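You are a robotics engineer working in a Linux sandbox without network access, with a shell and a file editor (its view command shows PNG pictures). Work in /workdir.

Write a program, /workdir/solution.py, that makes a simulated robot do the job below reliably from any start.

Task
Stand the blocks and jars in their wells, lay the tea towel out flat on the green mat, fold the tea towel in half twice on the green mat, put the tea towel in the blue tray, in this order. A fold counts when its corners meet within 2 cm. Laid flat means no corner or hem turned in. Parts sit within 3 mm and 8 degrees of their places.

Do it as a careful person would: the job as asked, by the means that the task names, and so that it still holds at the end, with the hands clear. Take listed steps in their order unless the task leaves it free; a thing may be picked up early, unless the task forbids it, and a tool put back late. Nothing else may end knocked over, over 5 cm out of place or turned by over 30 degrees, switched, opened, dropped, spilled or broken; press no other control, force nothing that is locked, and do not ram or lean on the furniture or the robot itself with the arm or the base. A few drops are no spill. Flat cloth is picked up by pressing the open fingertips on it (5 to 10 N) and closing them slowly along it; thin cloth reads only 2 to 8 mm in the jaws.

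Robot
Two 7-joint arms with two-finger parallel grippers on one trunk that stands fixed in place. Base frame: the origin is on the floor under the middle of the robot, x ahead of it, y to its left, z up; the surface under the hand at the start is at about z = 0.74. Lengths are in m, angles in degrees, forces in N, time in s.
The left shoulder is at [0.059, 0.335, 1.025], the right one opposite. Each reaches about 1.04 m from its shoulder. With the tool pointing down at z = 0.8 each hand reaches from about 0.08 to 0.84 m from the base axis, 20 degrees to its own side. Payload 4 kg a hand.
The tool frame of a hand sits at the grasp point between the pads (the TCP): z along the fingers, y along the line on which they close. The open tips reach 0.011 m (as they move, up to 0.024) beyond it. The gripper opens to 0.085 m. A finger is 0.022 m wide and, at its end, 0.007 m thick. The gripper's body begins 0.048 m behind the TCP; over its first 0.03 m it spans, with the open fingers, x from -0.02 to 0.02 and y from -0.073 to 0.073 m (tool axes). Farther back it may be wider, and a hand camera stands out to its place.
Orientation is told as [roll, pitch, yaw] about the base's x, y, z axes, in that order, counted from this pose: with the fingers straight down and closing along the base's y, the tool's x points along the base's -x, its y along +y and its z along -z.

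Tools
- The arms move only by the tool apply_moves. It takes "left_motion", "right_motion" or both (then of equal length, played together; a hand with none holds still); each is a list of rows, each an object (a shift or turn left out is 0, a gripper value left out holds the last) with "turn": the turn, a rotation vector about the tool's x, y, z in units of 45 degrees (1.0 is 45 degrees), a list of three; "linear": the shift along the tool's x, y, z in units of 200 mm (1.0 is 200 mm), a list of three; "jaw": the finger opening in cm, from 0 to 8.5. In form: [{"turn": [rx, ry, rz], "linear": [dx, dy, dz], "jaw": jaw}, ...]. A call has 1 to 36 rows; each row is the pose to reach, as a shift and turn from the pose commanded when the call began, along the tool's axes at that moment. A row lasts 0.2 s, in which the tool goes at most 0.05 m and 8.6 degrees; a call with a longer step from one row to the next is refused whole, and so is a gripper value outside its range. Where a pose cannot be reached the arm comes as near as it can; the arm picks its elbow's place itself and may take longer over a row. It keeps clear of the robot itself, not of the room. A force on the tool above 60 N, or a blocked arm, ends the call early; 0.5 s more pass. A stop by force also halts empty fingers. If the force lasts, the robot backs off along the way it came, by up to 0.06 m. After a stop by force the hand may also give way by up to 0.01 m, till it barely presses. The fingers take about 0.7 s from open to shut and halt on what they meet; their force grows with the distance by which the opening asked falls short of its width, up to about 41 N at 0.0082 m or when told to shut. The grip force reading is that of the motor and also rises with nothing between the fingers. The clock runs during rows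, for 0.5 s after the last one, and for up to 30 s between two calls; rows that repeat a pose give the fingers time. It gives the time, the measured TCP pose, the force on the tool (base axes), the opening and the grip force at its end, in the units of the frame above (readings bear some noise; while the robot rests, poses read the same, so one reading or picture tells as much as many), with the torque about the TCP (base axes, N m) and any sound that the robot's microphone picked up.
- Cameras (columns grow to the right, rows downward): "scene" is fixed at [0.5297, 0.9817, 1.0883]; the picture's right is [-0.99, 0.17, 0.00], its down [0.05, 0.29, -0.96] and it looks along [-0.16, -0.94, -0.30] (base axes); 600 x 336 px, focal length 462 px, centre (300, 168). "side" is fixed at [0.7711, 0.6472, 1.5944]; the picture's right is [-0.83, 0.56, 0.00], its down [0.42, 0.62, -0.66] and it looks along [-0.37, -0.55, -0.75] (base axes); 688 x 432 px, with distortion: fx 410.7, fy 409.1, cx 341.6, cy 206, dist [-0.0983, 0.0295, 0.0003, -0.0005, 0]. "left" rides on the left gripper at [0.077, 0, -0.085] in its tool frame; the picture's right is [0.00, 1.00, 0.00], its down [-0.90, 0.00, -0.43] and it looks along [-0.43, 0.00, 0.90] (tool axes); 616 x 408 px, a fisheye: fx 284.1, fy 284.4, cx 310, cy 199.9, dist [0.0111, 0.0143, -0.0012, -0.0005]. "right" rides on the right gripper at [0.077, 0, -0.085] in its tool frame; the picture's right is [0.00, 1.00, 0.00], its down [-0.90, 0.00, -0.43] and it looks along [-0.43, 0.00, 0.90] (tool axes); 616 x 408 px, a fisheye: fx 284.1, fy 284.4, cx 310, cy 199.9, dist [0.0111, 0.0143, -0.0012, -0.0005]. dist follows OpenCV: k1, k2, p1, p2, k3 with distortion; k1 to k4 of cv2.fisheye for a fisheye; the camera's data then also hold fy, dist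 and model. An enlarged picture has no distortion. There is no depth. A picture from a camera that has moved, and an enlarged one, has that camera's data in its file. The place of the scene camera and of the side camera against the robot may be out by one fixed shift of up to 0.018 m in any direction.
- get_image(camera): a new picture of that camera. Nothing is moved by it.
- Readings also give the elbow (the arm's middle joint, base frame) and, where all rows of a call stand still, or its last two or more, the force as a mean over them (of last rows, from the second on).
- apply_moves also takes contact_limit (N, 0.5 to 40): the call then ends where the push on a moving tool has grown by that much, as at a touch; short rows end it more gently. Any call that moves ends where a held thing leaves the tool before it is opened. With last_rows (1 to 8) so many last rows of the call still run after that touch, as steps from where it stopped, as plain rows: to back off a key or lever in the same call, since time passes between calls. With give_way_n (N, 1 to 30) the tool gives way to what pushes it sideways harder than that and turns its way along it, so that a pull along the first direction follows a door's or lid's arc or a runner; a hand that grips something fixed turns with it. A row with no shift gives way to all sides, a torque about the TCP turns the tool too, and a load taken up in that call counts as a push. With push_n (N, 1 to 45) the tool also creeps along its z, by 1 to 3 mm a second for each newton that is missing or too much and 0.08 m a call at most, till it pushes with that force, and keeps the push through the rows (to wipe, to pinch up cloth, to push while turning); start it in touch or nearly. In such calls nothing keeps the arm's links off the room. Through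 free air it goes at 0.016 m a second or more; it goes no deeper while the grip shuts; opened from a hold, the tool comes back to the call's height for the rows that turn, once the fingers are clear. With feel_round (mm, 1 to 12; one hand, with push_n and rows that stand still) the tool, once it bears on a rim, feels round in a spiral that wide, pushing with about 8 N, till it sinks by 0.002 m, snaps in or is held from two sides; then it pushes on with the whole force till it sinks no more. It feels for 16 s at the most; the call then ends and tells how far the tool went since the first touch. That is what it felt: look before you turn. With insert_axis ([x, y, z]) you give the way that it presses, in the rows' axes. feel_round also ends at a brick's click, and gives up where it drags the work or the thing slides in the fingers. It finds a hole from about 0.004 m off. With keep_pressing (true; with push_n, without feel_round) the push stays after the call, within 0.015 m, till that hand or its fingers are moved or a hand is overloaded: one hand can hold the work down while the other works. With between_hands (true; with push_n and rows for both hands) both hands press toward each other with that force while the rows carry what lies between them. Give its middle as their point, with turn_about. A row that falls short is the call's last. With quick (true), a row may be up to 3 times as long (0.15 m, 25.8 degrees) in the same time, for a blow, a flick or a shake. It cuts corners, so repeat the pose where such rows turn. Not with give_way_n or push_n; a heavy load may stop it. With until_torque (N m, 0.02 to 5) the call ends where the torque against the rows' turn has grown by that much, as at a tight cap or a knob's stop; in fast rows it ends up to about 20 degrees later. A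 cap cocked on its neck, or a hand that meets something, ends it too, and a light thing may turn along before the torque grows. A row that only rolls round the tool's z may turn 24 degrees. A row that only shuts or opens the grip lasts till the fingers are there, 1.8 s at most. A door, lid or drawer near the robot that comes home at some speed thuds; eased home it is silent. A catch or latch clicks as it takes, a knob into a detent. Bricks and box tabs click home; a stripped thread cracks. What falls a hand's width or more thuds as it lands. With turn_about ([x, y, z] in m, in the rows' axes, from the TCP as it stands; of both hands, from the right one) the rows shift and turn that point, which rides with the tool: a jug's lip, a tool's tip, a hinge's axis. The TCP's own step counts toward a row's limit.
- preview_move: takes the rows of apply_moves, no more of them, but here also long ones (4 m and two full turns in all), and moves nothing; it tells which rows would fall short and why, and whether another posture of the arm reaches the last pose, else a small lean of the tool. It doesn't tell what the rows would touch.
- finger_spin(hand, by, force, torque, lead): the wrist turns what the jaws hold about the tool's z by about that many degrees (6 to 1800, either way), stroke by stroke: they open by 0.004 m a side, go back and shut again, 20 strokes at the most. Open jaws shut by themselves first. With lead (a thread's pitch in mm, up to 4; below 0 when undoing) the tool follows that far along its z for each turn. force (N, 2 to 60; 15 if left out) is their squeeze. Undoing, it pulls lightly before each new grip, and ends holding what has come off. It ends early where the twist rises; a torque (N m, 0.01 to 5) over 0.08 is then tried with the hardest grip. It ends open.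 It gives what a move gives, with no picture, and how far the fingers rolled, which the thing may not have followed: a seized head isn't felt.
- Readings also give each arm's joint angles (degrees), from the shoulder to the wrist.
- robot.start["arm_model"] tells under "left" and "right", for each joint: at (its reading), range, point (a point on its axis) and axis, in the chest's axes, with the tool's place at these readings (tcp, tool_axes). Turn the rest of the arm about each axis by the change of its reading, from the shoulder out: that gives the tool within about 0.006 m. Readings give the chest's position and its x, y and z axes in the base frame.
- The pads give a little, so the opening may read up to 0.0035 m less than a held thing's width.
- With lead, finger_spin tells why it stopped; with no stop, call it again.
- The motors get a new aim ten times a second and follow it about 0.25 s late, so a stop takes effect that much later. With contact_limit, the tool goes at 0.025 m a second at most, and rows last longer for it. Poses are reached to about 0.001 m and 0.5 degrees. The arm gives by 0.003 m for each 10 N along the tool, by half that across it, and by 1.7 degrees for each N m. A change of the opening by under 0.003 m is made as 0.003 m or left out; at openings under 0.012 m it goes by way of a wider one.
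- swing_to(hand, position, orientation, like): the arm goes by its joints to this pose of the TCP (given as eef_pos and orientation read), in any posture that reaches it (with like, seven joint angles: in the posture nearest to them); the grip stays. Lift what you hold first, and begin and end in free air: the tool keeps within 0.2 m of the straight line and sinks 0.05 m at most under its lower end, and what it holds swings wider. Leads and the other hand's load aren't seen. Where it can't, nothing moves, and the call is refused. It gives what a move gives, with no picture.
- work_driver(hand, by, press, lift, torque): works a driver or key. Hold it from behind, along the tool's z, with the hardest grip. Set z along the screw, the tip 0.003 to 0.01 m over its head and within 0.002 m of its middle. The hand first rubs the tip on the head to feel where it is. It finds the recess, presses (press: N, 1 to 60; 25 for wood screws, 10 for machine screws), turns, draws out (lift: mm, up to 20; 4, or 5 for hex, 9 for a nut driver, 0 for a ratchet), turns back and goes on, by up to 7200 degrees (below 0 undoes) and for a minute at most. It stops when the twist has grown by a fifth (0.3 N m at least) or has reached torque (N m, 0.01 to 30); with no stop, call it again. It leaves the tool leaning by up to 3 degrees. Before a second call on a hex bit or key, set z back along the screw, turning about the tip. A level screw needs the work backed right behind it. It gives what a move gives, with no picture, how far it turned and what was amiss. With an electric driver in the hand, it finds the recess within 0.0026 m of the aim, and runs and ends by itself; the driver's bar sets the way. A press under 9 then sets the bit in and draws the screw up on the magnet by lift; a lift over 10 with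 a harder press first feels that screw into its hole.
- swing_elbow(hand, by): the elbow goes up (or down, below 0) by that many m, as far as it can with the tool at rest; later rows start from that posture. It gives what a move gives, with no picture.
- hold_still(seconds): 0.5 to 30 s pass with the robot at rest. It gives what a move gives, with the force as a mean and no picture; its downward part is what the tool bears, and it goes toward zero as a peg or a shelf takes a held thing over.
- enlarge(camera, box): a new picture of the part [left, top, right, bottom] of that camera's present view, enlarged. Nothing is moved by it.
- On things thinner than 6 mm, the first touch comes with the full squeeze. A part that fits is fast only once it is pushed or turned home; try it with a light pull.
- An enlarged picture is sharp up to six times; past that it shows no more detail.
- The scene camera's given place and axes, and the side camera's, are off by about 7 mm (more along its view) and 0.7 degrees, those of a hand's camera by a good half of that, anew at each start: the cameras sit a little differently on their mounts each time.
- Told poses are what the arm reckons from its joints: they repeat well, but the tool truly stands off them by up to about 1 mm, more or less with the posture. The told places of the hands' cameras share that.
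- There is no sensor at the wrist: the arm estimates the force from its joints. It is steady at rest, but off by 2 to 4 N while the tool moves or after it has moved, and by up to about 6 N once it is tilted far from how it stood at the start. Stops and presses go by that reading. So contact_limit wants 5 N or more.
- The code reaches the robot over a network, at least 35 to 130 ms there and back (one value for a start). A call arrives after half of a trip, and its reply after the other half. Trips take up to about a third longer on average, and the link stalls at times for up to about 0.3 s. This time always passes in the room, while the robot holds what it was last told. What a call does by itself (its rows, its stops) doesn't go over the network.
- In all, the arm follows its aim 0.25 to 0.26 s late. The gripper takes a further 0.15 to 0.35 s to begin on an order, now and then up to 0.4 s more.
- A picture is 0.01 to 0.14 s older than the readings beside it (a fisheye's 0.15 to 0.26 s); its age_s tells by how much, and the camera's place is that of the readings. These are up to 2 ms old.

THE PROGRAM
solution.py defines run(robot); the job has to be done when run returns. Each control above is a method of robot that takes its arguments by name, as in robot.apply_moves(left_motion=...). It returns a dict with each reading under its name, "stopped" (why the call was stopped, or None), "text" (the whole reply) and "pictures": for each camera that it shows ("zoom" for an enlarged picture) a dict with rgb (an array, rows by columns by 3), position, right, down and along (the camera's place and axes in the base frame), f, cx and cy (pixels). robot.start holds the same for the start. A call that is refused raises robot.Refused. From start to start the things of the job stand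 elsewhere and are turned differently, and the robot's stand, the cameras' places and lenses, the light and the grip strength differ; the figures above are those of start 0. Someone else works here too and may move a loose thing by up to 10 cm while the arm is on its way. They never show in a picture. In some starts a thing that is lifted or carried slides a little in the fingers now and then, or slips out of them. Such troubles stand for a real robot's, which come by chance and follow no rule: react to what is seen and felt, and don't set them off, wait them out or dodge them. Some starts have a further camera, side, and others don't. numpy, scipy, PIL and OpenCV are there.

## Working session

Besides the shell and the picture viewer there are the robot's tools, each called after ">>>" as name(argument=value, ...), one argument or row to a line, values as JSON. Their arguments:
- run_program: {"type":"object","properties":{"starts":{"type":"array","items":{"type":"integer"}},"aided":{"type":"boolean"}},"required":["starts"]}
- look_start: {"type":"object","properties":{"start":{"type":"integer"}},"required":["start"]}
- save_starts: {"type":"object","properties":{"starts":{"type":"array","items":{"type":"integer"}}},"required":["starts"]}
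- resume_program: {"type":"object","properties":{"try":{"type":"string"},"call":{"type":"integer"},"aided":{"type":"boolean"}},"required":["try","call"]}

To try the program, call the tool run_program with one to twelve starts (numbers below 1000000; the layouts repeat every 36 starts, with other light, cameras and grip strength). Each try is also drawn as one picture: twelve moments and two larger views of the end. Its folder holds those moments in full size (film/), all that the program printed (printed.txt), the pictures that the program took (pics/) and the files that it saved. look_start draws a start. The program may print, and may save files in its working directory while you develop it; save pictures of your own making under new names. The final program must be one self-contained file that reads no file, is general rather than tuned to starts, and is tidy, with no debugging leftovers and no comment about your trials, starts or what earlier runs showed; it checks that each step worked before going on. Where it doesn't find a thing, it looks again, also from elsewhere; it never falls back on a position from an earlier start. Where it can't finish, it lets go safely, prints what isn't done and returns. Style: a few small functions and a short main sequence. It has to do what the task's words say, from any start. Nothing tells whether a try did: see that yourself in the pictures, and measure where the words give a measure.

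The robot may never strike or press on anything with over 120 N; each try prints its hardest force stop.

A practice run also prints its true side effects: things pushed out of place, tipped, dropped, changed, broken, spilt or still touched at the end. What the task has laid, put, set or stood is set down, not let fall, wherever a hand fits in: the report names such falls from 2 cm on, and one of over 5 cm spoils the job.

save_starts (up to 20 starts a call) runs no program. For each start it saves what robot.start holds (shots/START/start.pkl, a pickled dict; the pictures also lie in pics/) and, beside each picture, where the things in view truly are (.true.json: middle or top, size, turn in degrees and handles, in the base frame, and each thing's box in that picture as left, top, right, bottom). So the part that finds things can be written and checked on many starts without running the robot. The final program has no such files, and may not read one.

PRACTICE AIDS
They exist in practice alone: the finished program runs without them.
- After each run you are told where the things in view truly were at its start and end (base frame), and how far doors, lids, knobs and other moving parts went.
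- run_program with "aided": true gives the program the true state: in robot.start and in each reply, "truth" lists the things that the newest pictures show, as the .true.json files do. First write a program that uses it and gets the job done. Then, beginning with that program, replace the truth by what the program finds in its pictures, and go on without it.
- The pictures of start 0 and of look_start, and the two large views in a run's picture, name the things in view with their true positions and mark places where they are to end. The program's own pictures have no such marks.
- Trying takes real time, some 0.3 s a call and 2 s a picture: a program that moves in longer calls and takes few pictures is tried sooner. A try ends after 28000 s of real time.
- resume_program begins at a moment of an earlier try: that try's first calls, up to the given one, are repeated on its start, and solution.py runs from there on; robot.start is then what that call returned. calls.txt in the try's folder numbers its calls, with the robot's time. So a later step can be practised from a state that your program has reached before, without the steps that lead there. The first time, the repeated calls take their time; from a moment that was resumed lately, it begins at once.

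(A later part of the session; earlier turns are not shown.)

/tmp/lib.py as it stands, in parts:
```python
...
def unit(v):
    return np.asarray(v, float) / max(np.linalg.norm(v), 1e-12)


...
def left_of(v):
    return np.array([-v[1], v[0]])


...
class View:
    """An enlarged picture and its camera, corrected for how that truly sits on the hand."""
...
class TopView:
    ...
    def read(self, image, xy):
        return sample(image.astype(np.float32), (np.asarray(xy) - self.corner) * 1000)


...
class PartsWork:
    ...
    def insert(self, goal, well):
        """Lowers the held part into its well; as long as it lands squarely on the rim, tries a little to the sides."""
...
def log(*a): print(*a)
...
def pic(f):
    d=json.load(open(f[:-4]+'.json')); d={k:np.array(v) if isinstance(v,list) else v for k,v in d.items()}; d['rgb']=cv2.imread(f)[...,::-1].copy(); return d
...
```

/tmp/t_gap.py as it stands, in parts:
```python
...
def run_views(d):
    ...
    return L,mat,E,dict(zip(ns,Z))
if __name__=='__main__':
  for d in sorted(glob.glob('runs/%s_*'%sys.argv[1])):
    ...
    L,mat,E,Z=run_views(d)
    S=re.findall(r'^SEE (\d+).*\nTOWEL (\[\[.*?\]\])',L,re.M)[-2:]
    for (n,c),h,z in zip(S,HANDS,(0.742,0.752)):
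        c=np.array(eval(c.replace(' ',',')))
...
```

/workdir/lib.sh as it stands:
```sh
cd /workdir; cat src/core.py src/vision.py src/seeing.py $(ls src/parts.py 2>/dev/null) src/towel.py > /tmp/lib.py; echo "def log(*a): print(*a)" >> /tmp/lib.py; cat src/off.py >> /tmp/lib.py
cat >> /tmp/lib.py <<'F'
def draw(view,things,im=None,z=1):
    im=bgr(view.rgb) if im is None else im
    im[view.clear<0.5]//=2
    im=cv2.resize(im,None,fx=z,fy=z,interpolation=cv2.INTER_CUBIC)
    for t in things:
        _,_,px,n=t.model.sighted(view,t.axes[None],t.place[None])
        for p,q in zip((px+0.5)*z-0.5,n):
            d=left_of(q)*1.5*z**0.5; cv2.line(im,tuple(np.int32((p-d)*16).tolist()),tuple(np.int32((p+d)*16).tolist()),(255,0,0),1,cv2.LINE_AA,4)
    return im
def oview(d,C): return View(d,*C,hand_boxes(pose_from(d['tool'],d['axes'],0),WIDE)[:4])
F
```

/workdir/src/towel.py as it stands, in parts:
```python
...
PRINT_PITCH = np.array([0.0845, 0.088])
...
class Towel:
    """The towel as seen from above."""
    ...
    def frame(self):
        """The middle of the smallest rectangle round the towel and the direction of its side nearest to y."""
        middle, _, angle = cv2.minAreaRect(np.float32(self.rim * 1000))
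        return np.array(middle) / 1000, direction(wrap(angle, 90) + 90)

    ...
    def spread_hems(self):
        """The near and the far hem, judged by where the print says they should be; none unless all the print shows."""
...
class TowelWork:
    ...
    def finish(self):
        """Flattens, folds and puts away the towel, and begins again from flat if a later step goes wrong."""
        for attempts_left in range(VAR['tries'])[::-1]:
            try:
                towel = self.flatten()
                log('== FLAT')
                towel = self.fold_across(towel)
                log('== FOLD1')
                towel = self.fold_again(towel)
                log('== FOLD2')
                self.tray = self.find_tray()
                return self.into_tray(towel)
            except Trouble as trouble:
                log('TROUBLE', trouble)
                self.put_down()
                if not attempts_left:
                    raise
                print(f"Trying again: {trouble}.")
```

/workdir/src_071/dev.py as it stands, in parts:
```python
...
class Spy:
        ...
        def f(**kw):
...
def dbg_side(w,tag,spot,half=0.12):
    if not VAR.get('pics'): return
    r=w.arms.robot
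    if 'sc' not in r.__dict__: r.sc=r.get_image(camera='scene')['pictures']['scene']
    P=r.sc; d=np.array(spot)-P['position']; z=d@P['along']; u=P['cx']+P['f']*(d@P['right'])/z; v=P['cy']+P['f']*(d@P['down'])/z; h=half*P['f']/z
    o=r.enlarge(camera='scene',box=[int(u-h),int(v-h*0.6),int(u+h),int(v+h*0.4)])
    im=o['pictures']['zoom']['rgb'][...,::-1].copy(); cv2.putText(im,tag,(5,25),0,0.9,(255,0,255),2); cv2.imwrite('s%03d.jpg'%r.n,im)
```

```bash
cd /workdir; bash lib.sh; cat > /tmp/t_sh.py <<'E'
exec(open('/tmp/t_gap.py').read().split("if __name__")[0])
def arr(s): return np.array(eval(s.replace(' ',',')),float)
for d in sorted(glob.glob('runs/065_*')+glob.glob('runs/073_*')):
    try: L,mat,E,Z=run_views(d)
    except Exception as e: print(d,e); continue
    for m in re.finditer('^== FLAT',L,re.M):
        n,c=re.findall(r'^SEE (\d+).*\nTOWEL (\[\[.*?\]\])',L[:m.start()],re.M)[-1]; c=arr(c)[:,:2]
        r=re.search(r'^TOWEL (\[\[.*?\]\])',L[m.start():],re.M)
        if not r: continue
        r=arr(r.group(1))
        (FL,FR),(NL,NR)=[sorted(p,key=lambda j:-c[j,1]) for p in sorted([(0,1),(3,2)],key=lambda p:-c[list(p),0].mean())]
        e=c[FL]-c[FR]+c[NL]-c[NR]; f=c[FL]-c[NL]+c[FR]-c[NR]
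        t=Towel(View(pic(Z[int(n)]),*E['left']),mat,mat.middle)
        line=t.frame()[1]; columns=t.motifs[np.argsort(t.motifs@line)].reshape(5,3,2)
        seen=np.concatenate([k[np.argsort(-k@left_of(line))] for k in columns]); own=np.array(list(product(range(-2,3),range(-1,2))))*PRINT_PITCH
        A=np.linalg.lstsq(np.insert(own,2,1,axis=1),seen)[0]
        H=t.spread_hems(); (nl,nr),(fl,fr)=[[k.place for k in h.ends] for h in H]
        s2=unit(fl-fr+nl-nr)@unit(fl-nl+fr-nr)
        print(d[-12:],'FL',FL,'true %+5.1f print %+5.1f ends %+5.1f'%(unit(e)@unit(f)*456,unit(A[0])@unit(A[1])*456,s2*456),'dx %+3.0f %+3.0f'%(r[FL,0]-r[FR,0],r[NL,0]-r[NR,0]),'scale',np.linalg.norm(A[:2],axis=1).round(3),'mid',((A[2]*1000-c.mean(0))).round(1))
E
python3 /tmp/t_sh.py 2>&1 | cut -c1-140
```

```text
065_start145 FL 1 true  -8.9 print -10.2 ends  -7.9 dx  -7  -8 scale [0.995 1.007] mid [-2.3 -0.6]
065_start146 FL 3 true  -0.9 print  -6.0 ends  +2.3 dx  -3  -2 scale [0.997 1.007] mid [-3.3  0.5]
065_start148 FL 1 true  +1.5 print  +8.5 ends  -0.2 dx  -2  -1 scale [0.99  1.003] mid [ 0.8 -0.6]
065_start161 FL 1 true  -6.5 print  -7.8 ends  -3.5 dx  -6  -7 scale [0.998 1.009] mid [-0.3 -1.9]
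065_start162 FL 1 true  -6.2 print  -8.6 ends  -0.6 dx  -8  -7 scale [0.995 1.004] mid [ 0.5 -1.4]
065_start165 FL 1 true  -8.3 print  -7.0 ends  -3.3 dx  +0 -10 scale [0.995 1.009] mid [ 0.7 -1.7]
065_start168 FL 1 true  -5.0 print  -4.4 ends  -7.2 dx  -4 -16 scale [0.995 1.01 ] mid [-0.5 -1.2]
065_start171 FL 2 true  +3.0 print  +9.0 ends  +2.5 dx  +3  +7 scale [0.998 1.006] mid [-1.3  1.2]
065_start173 FL 1 true -11.2 print  -8.0 ends -10.7 dx  -5  -5 scale [0.995 1.008] mid [-1.7 -0.4]
065_start175 FL 1 true  -6.0 print  -3.2 ends  -7.9 dx  +2  +9 scale [0.994 0.997] mid [3.1 0.6]
065_start179 FL 1 true  -4.8 print  -9.4 ends  -4.8 dx -10 -11 scale [0.997 1.007] mid [-1.2 -2.3]
073_start146 FL 1 true  -3.6 print  -4.4 ends  -2.3 dx -26 -41 scale [0.994 1.008] mid [-1.5 -1. ]
073_start157 FL 1 true  -7.3 print -11.0 ends  -5.5 dx  +3  +5 scale [0.993 1.006] mid [3.8 1. ]
073_start157 FL 1 true +11.6 print +10.5 ends  +9.7 dx  +4  +5 scale [0.987 1.001] mid [2.7 2.6]
073_start168 FL 1 true  -7.7 print  -7.0 ends  -1.3 dx  -6  -7 scale [0.995 1.005] mid [-0.7 -0.3]
073_start173 FL 1 true  -8.5 print  -8.8 ends  -8.0 dx -38 -36 scale [0.995 1.005] mid [-1.9  0.3]
073_start173 FL 2 true  +6.5 print  +2.7 ends  +4.9 dx +19 +13 scale [0.995 1.004] mid [-1.8 -1.9]
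073_start183 FL 1 true  -7.9 print -11.4 ends  -8.1 dx  -5 -11 scale [0.997 1.004] mid [-1.1  0.4]
073_start184 FL 2 true  +4.0 print +11.9 ends  +8.4 dx  +3  +8 scale [0.997 1.003] mid [0.5 0.2]
073_start184 FL 1 true  +0.5 print  +7.6 ends  +6.4 dx  -1  -2 scale [0.994 1.001] mid [-2.3 -1.6]
073_start194 FL 2 true +12.7 print  +1.8 ends  +5.7 dx  +5  +1 scale [0.999 1.011] mid [ 2.8 -1.4]
073_start196 FL 1 true  -7.6 print -13.5 ends -10.8 dx  -6  -8 scale [0.993 1.002] mid [0.1 0.1]
073_start201 FL 1 true  -3.1 print  -8.2 ends  -2.9 dx  -6 -23 scale [0.996 1.007] mid [ 0.  -2.6]
073_start202 FL 1 true -11.6 print  -9.6 ends  -7.6 dx  -9 -14 scale [0.998 1.002] mid [-0.6 -0.4]
073_start202 FL 1 true  -3.3 print -10.8 ends  -0.6 dx -25 -23 scale [0.993 0.997] mid [3.8 1.2]
073_start206 FL 2 true  +5.8 print  +7.3 ends  +3.5 dx  +2  +2 scale [0.998 1.008] mid [-3.  -0.7]
073_start210 FL 3 true +11.4 print  +0.1 ends  +6.1 dx  +1  -5 scale [0.996 1.009] mid [3.2 0.6]
```

```bash
cd /workdir; cat > /tmp/f4.py <<'E'
import re,glob,sys,numpy as np
def arr(s): return np.array(eval(s.replace(' ',',')),float)
for d in sorted(sum([glob.glob('/workdir/runs/%s_*'%r) for r in sys.argv[1:]],[])):
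    s=''; last=None
    for l in open(d+'/log.txt'):
        if l.startswith('TOWEL'):
            c=arr(re.search(r'(\[\[.*?\]\])',l).group(1)); D=lambda i,j:np.linalg.norm(c[i]-c[j]); a,b=D(0,2),D(1,3)
            if min(a,b)>530: s+=' %+.0f'%(a-b)
            elif max(a,b)>510 and min(a,b)<400: s+=' [%s %.0f]'%('02' if a>b else '13',max(a,b))
        if l.startswith('== ') and l[3:-1] in('pull','lay','slide','wipe','FLAT'): s+=' '+l[3]
    print(d[-3:],s[:150])
E
python3 /tmp/f4.py 065 073
```

```text
145  p +15 s +9 s +10 F
146  p p +7 s -0 s +1 F
148  p p -1 s -2 s +0 s -2 F
157  p l s s l s s l s s p s s +21 l +19 s +19 s
161  p +16 +16 s +11 s +7 F
162  p +10 s +7 F
165  p l +9 s +5 s +9 F
168  p l l s s s l +6 s +5 s +6 F
171  p p l s s +10 s +3 F
173  p +19 s +13 F
175  p l l l p +5 s +7 F
179  p +7 +7 s +5 s +5 F
146  p p p s s l +10 s +4 F [02 510] p [02 512] [02 512] p l l l p l l l p l l l p l
157  p +11 s +8 s +9 s +8 F p p p p [13 524] p p -13 F
168  p l l +10 s +7 s +9 F
173  p +15 s +10 F p p l l p p p l s +7 +7 F
183  p +7 s +6 s +6 s +9 F
184  p p s +3 +3 s +5 F p p l s +1 s +0 s -1 F
194  p l l s s w s l p p l l s +10 s +11 s +14 F
196  p s +1 s +4 w +5 s +9 F
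201  p l -4 s -6 s +1 s +4 F
202  p l l +14 s +13 F p +6 s +12 s +4 F
206  p l l +10 s +7 F p p s s w s l l s +10 +10 s +14 w +16 s +11 l p p p
210  p l -13 F p l l l p
```

```bash
cd /workdir; grep -m1 -A42 '^== FOLD1' runs/073_start202/log.txt | grep -v '^SEE\|^TOWEL\|enlarge\|get_image' | sed -e 's/ e\[[^]]*\]//g' -e 's/^# //' -e 's/ mv [0-9]*s [0-9.]*//' -e 's/0\.\([0-9][0-9][0-9]\)[0-9]/\1/g' -e 's/\.[0-9] / /g' -e 's/\.[0-9]\]/]/g' | cut -c1-150
```

```text
== FOLD1
570 swing_to 4s 1231 l [741 039 899] [1 -27 -91] F[0 1 -0] w085 g0  
571 l [742 039 827] [-1 -26 -89] F[0 2 0] w048 g0  
572 swing_to 5s 1239 r [737 -117 899] [-1 -9 89] F[0 -0 0] w035 g0  
573 r [0.738 -117 824] [0 -8 89] F[-0 -0 2] w048 g0  
574 l [741 039 775] [-2 -26 -90] F[0 1 0] w048 g0 | r [736 -118 773] [2 -8 89] F[-0 0 2] w048 g0  
575 l [741 041 765] [-2 -26 -89] F[0 1 -1] w048 g0 | r [738 -117 764] [2 -8 89] F[-1 0 0] w048 g0  
576 l [721 036 766] [-3 -26 -89] F[4 1 5] w011 g30 | r [716 -116 766] [3 -8 89] F[0 0 7] w008 g30  
577 hold_still 5s 1247   
REL pinched [[158 -16 5] [146 -2 25] [-158 10 4] [-145 8 0]] at [596, 86] spread 317 w 11 8.9
580 l [683 037 810] [-4 -26 -89] F[0 1 -1] w011 g30 | r [679 -116 811] [4 -8 89] F[0 -0 1] w008 g31  
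behind left 77 68 011
behind right 77 0 008
REL missed [[171 -17 0] [122 -8 68] [-153 13 4] [-140 12 0]] at [591, 82] spread 325 w 11 8.3
584 l [723 0.037 0.768] [-4 -26 -89] F[-0 1 1] w011 g30 | r [719 -116 769] [4 -8 89] F[-1 -0 1] w008 g31  
REL down [[165 -12 5] [143 -4 30] [-161 8 4] [-148 7 0]] at [599, 87] spread 327 w 11 8.3
586 l [757 036 767] [-4 -26 -89] F[0 1 -0] w080 g0 | r [0.753 -117 0.769] [3 -8 89] F[1 -1 0] w080 g0  
REL open [[164 -23 0] [148 -14 21] [-162 20 4] [-150 18 0]] at [662, 102] spread 328 w 80 80.5
588 l [758 036 811] [1 -28 -90] F[0 2 -1] w080 g0 | r [754 -117 811] [-1 -9 89] F[-1 -0 -0] w080 g0  
REL off [[162 -23 1] [153 -14 3] [-163 20 4] [-151 18 0]] at [664, 102] spread 328 w 80 80.5
590 l [759 036 900] [4 -29 -91] F[0 1 -1] w080 g0  
591 swing_to 3s 1259 l [729 037 0] [5 -7 -90] F[0 0 -0] w080 g0  
592 l [729 038 834] [3 -6 -91] F[1 0 0] w013 g0  
593 r [755 -117 900] [-5 -11 89] F[-1 0 1] w080 g0  
594 swing_to 1s 1263 r [725 -0.117 900] [-3 -0 89] F[1 0 0] w080 g0  
595 r [725 -116 833] [-1 0 89] F[-1 1 1] w014 g0  
596 l [729 037 785] [1 -5 -90] F[-0 2 -1] w013 g0 | r [724 -117 783] [-2 -0 89] F[-0 0 1] w014 g0  
597 l [730 038 775] [2 -5 -90] F[0 1 0] w013 g0 | r [725 -116 775] [-2 0 89] F[-2 -0 0] w014 g0  
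598 l [749 035 763] [2 -6 -90] F[-0 0 7] w053 g1 | r [745 -116 763] [-1 0 89] F[-2 0 5] w054 g2  
599 l [750 036 818] [6 -8 -91] F[0 1 -0] w052 g0 | r [0.746 -117 819] [-3 -0 89] F[0 0 0] w053 g0  
REL ironed [[161 -25 1] [152 -16 2] [-162 21 4] [-150 19 0]] at [666, 102] spread 326 w 52 53.5
601 r [745 -116 900] [-5 -1 89] F[-0 0 0] w053 g0  
602 swing_to 6s 1279 r [450 -399 0.97] [-0 -0 179] F[0 -0 1] w053 g0  
603 l [749 036 899] [9 -9 -91] F[1 1 -1] w052 g0  
```

```bash
cd /workdir; f() { awk -v a="$2" 'BEGIN{k=0} /^TROUBLE the corners|^TROUBLE the towel does not lie folded/{k=1} k&&/^SEE/{n=$2} k&&/^== /{printf "runs/%s/t%03d.jpg ", a, n}' runs/$1/log.txt; }; python3 - $(f 073_start146 073_start146) $(f 073_start206 073_start206) <<'E'
import sys,cv2,numpy as np
F=sys.argv[1:]; A=[f for f in F if '146' in f.split('/')[1]][1:13]; B=[f for f in F if '206' in f.split('/')[1]][2:14]
def tile(f):
    im=cv2.imread(f); im=cv2.resize(im,(260,int(260*im.shape[0]/im.shape[1])),interpolation=cv2.INTER_AREA)[15:215]; cv2.putText(im,f[-7:-4],(2,14),0,0.5,(255,255,255),1); return im
T=[tile(f) for f in A+B]; T+=[T[0]*0]*(-len(T)%6)
cv2.imwrite('v/m.png',np.vstack([np.hstack(T[i:i+6]) for i in range(0,len(T),6)]))
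E
```

```text
(no output)
```

View /workdir/v/m.png

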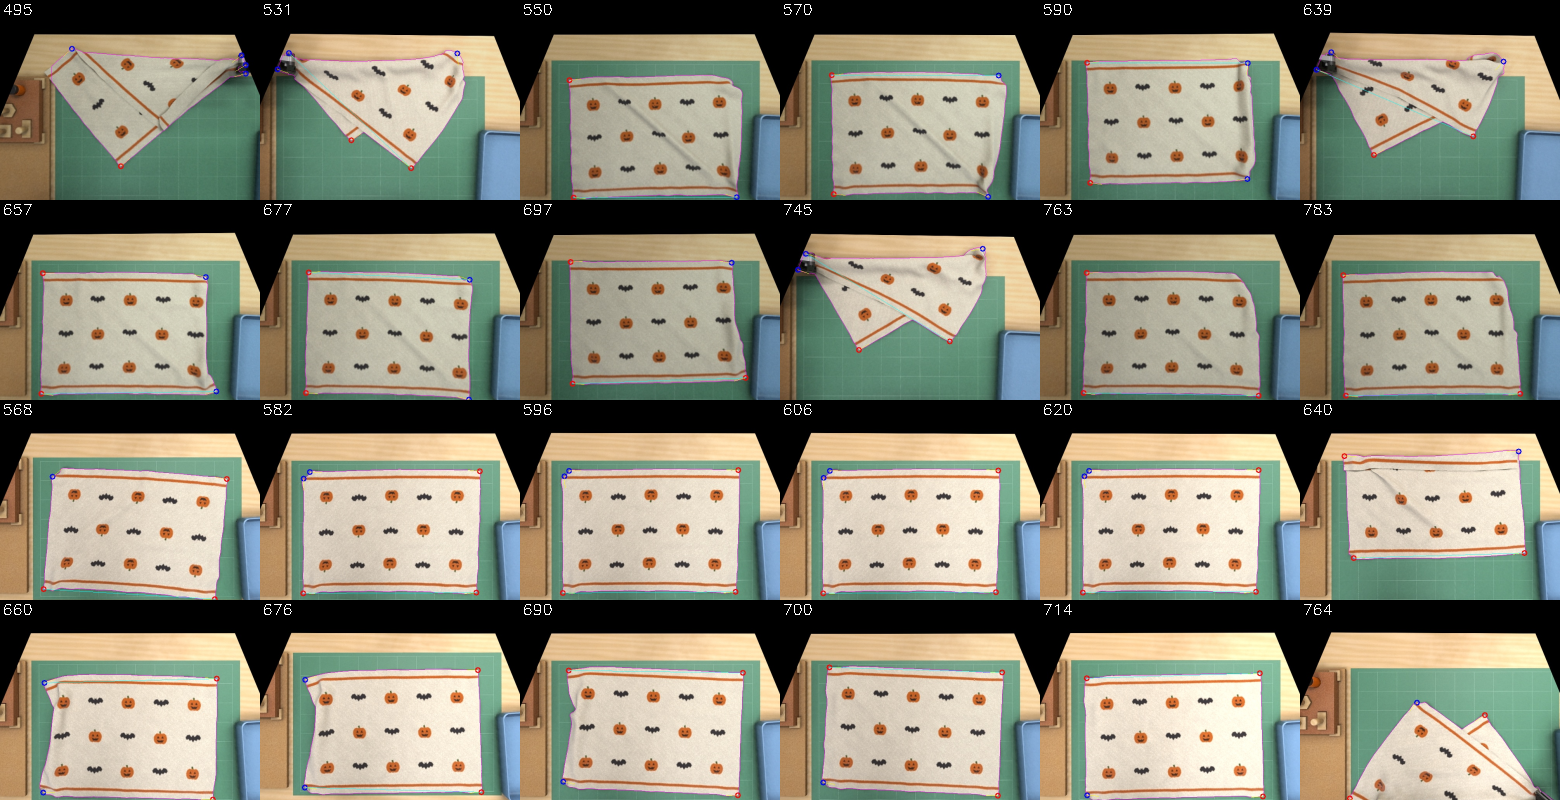

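```bash
cd /workdir; python3 - <<'E'
import re,glob,collections
low=0; n=0; ex=[]
for f in sorted(glob.glob('runs/0[2-8]*/log.txt')):
    if f[5:8] not in('028','044','065','073'): continue
    L=open(f).read(); L=L[L.find('== PARTS'):] if '== PARTS' in L else L
    seq={'l':[], 'r':[]}
    for l in L.split('\n'):
        if l.startswith('# '):
            for h,w,g in re.findall(r' ([lr]) \[[^|]*? w(\S+) g(\S+)',l): seq[h].append((float(w)*1000,float(g),l.split()[1],'left the tool' in l))
    for h,s in seq.items():
        run=[]
        for x in s+[(99,0,0,0)]:
            if x[0]<7 and x[0]>0.9: run.append(x)
            else:
                if len(run)>=3:
                    n+=1
                    if max(r[1] for r in run)<15: low+=1; ex.append((f[5:8],f[14:17],h,run[1][:3],len(run),x[3]))
                run=[]
print(n,low); print(ex[:30])
E
grep -h "left the tool" runs/073_*/log.txt runs/065_*/log.txt | grep '^#' | sed -e 's/ e\[[^]]*\]//g;s/F\[[^]]*\]//g' -e 's/\.[0-9] / /g' | cut -c1-200 | head -12
```

```text
559 232
[('028', '109', 'l', (2.7, 14.0, '67'), 6, False), ('028', '109', 'l', (2.7, 4.0, '136'), 4, False), ('028', '109', 'r', (2.7, 8.0, '40'), 13, False), ('028', '112', 'l', (2.8, 11.0, '82'), 6, False), ('028', '112', 'l', (2.8, 6.0, '98'), 6, False), ('028', '112', 'l', (2.8, 5.0, '118'), 6, False), ('028', '112', 'l', (2.8, 4.0, '158'), 6, False), ('028', '112', 'l', (3.2, 4.0, '189'), 6, False), ('028', '112', 'r', (2.8, 4.0, '71'), 13, False), ('028', '112', 'r', (2.8, 6.0, '118'), 6, False), ('028', '112', 'r', (2.8, 6.0, '138'), 6, False), ('028', '112', 'r', (2.8, 8.0, '158'), 6, False), ('028', '112', 'r', (2.8, 4.0, '179'), 7, False), ('028', '117', 'l', (3.2, 3.0, '86'), 6, False), ('028', '117', 'l', (2.8, 4.0, '106'), 6, False), ('028',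 '117', 'l', (2.8, 6.0, '126'), 6, False), ('028', '117', 'l', (2.8, 7.0, '181'), 13, False), ('028', '117', 'l', (2.8, 3.0, '226'), 8, False), ('028', '117', 'l', (2.8, 4.0, '296'), 6, False), ('028', '117', 'r', (3.2, 3.0, '50'), 6, False), ('028', '117', 'r', (2.8, 3.0, '86'), 6, False), ('028', '117', 'r', (2.8, 6.0, '106'), 6, False), ('028', '117', 'r', (3.2, 2.0, '126'), 6, False), ('028', '117', 'r', (3.2, 3.0, '208'), 6, False), ('028', '117', 'r', (2.4, 9.0, '238'), 6, False), ('028', '117', 'r', (3.6, 5.0, '296'), 6, False), ('028', '117', 'r', (2.8, 6.0, '316'), 6, False), ('028', '125', 'l', (2.8, 5.0, '51'), 6, False), ('028', '125', 'l', (2.4, 8.0, '150'), 4, False), ('028', '130', 'l', (2.7, 8.0, '121'), 6, False)]
# 446 mv 3s 980 l [0.4018 0.2926 0.8409] [0 -0 178.7]  w0.0000 g15 | r [0.4032 -0.05 0.8411] [0 0 -179.3]  w0.0025 g22 stopped in row 3 (left hand): the held thing left the tool; the comman 
# 225 mv 15s 535 l [0.451 0.2912 0.8602] [0 0 -180.0]  w0.0000 g20 | r [0.4498 -0.1266 0.8594] [0 0 -179.9]  w0.0035 g4 stopped in row 16 (left hand): the held thing left the tool; the comma 
# 390 mv 3s 850 r [0.3434 -0.1825 0.8709] [0 -0 -154.3]  w0.0000 g20 stopped in row 1 (right hand): the held thing left the tool; the comma 
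# 414 mv 9s 902 l [0.391 0.0228 0.8219] [-0 -0 143.0]  w0.0480 g0 stopped in row 2 (left hand): the held thing left the tool; the comman 
# 564 mv 13s 1232 r [0.3385 -0.1226 0.8462] [-0 0 145.1]  w0.0000 g18 stopped in row 4 (right hand): the held thing left the tool; the comma 
# 664 mv 6s 1463 r [0.2728 -0.1207 0.8504] [0 0 133.0]  w0.0000 g19 stopped in row 4 (right hand): the held thing left the tool; the comma 
# 737 mv 9s 1618 r [0.6812 0.0672 0.862] [-1 10 160.9]  w0.0000 g19 stopped in row 4 (right hand): the held thing left the tool; the comma 
# 754 mv 11s 1660 l [0.6852 0.1117 0.8601] [-1 -0 -121.4]  w0.0000 g15 stopped in row 4 (left hand): the held thing left the tool; the comman 
# 255 mv 6s 604 l [0.62 0.0823 0.8316] [-0 0 145.4]  w0.0028 g8 | r [0.4147 -0.1669 0.8361] [-0 -0 141.8]  w0.0000 g20 stopped in row 3 (right hand): the held thing left the tool; the comma 
# 165 mv 4s 404 l [0.4424 0.4858 0.8644] [-0 -0 -161.5]  w0.0000 g27 stopped in row 7 (left hand): the held thing left the tool; the comman 
```

```bash
cd /workdir; for s in 210 168 206; do grep -m1 -A40 '^== FOLD2' runs/073_start$s/log.txt | grep '^TRAY\|^REL T\|^# .* mv.* r \[' | sed -e 's/ e\[[^]]*\]//g' -e 's/^# //' -e 's/ mv [0-9]*s [0-9.]*//' -e 's/0\.\([0-9][0-9][0-9]\)[0-9]/\1/g' -e 's/\.[0-9] / /g' -e 's/\.[0-9]\]/]/g' | cut -c1-110 | sed -n '1p;5,14p' ; done; python3 - <<'E'
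import glob,cv2,numpy as np,re
T=[]
for s in (210,168):
    d='/workdir/runs/073_start%d/'%s; L=open(d+'log.txt').read(); L=L[L.find('== FOLD2'):]
    ns=[int(x) for x in re.findall(r'^# (\d+) enlarge',L,re.M)][:9]
    S=[d+'s%03d.jpg'%n for n in ns if glob.glob(d+'s%03d.jpg'%n)][:2]; t=[d+'t%03d.jpg'%n for n in ns if glob.glob(d+'t%03d.jpg'%n)][0]
    T.append(np.hstack([cv2.resize(i,(int(280*i.shape[1]/i.shape[0]),280)) for i in map(cv2.imread,S+[t])]))
w=min(t.shape[1] for t in T); cv2.imwrite('/workdir/v/m.png',np.vstack([t[:,:w] for t in T]))
E
```

```text
350 r [394 -328 1.0557] [0 -3 180] F[0 0 -1] w085 g0  
355 r [356 -107 762] [-2 -0 173] F[-0 -0 0] w056 g0  
356 r [359 -079 766] [-4 0 173] F[1 -3 5] w012 g20  
REL T pinched [[-8 -1 2] [-2 -2 0] [14 -3 21] [-4 5 5]] at [320, 103] spread 29 w 85 12.1
359 r [359 -079 814] [-4 0 173] F[0 0 -1] w011 g19  
360 r [0.392 -169 837] [0 -0 177] F[1 -0 -1] w011 g19  
362 r [383 -374 773] [-0 0 177] F[0 0 -0] w011 g19  
364 r [383 -378 773] [0 0 177] F[1 0 0] w070 g0  
365 r [383 -377 833] [0 0 177] F[0 -0 -0] w070 g0  
REL T off [[4 11 36] [32 9 55] [-18 -19 20] [-20 0 11]] at [336, -179] spread 69 w 85 70.0
367 r [384 -377 899] [0 0 177] F[1 0 -1] w070 g0  
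391 r [397 -380 1.0558] [-0 -2 179] F[1 -0 -1] w085 g0  
396 r [0.38 -109 762] [-2 0 179] F[1 0 2] w056 g0  
397 r [380 -081 0.767] [-4 0 179] F[1 -2 5] w008 g20  
REL T pinched [[13 -2 16] [-5 3 11] [-7 1 4] [-1 -2 0]] at [318, 93] spread 24 w 84 8.7
399 r [380 -081 814] [-4 0 179] F[1 0 0] w008 g20  
400 r [400 -242 836] [-0 0 175] F[2 1 -2] w003 g8  
402 r [382 -445 0.776] [-0 0 174] F[1 1 2] w003 g7  
404 r [382 -450 774] [-0 -0 174] F[2 0 -1] w070 g0  
405 r [382 -449 835] [-0 0 174] F[0 0 -1] w070 g0  
REL T off [[8 -3 18] [-6 -1 13] [-6 -2 8] [5 7 4]] at [334, -262] spread 17 w 84 70.5
407 r [382 -449 0] [-0 0 174] F[0 1 -0] w070 g0  
458 r [0.495 -230 1.0566] [0 -0 180] F[0 1 0] w085 g0  
463 r [432 -029 762] [-2 -0 175] F[0 2 3] w056 g0  
464 r [435 -002 766] [-4 0 175] F[1 -0 6] w010 g38  
REL T pinched [[1 2 0] [3 6 1] [-8 -8 15] [4 0 16]] at [393, 182] spread 22 w 85 10.0
466 r [434 -001 813] [-4 0 175] F[0 2 1] w009 g36  
467 r [473 -093 836] [0 0 -176] F[0 2 1] w009 g36  
469 r [487 -298 774] [0 0 -176] F[1 3 2] w009 g36  
471 r [488 -0.302 774] [0 0 -176] F[1 2 2] w070 g0  
472 r [488 -0.302 834] [0 0 -176] F[0 1 0] w070 g0  
REL T off [[4 8 4] [4 6 6] [-6 -2 17] [0 -12 12]] at [408, -114] spread 22 w 85 70.5
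474 r [488 -302 900] [0 0 -176] F[-0 1 0] w070 g0  
```

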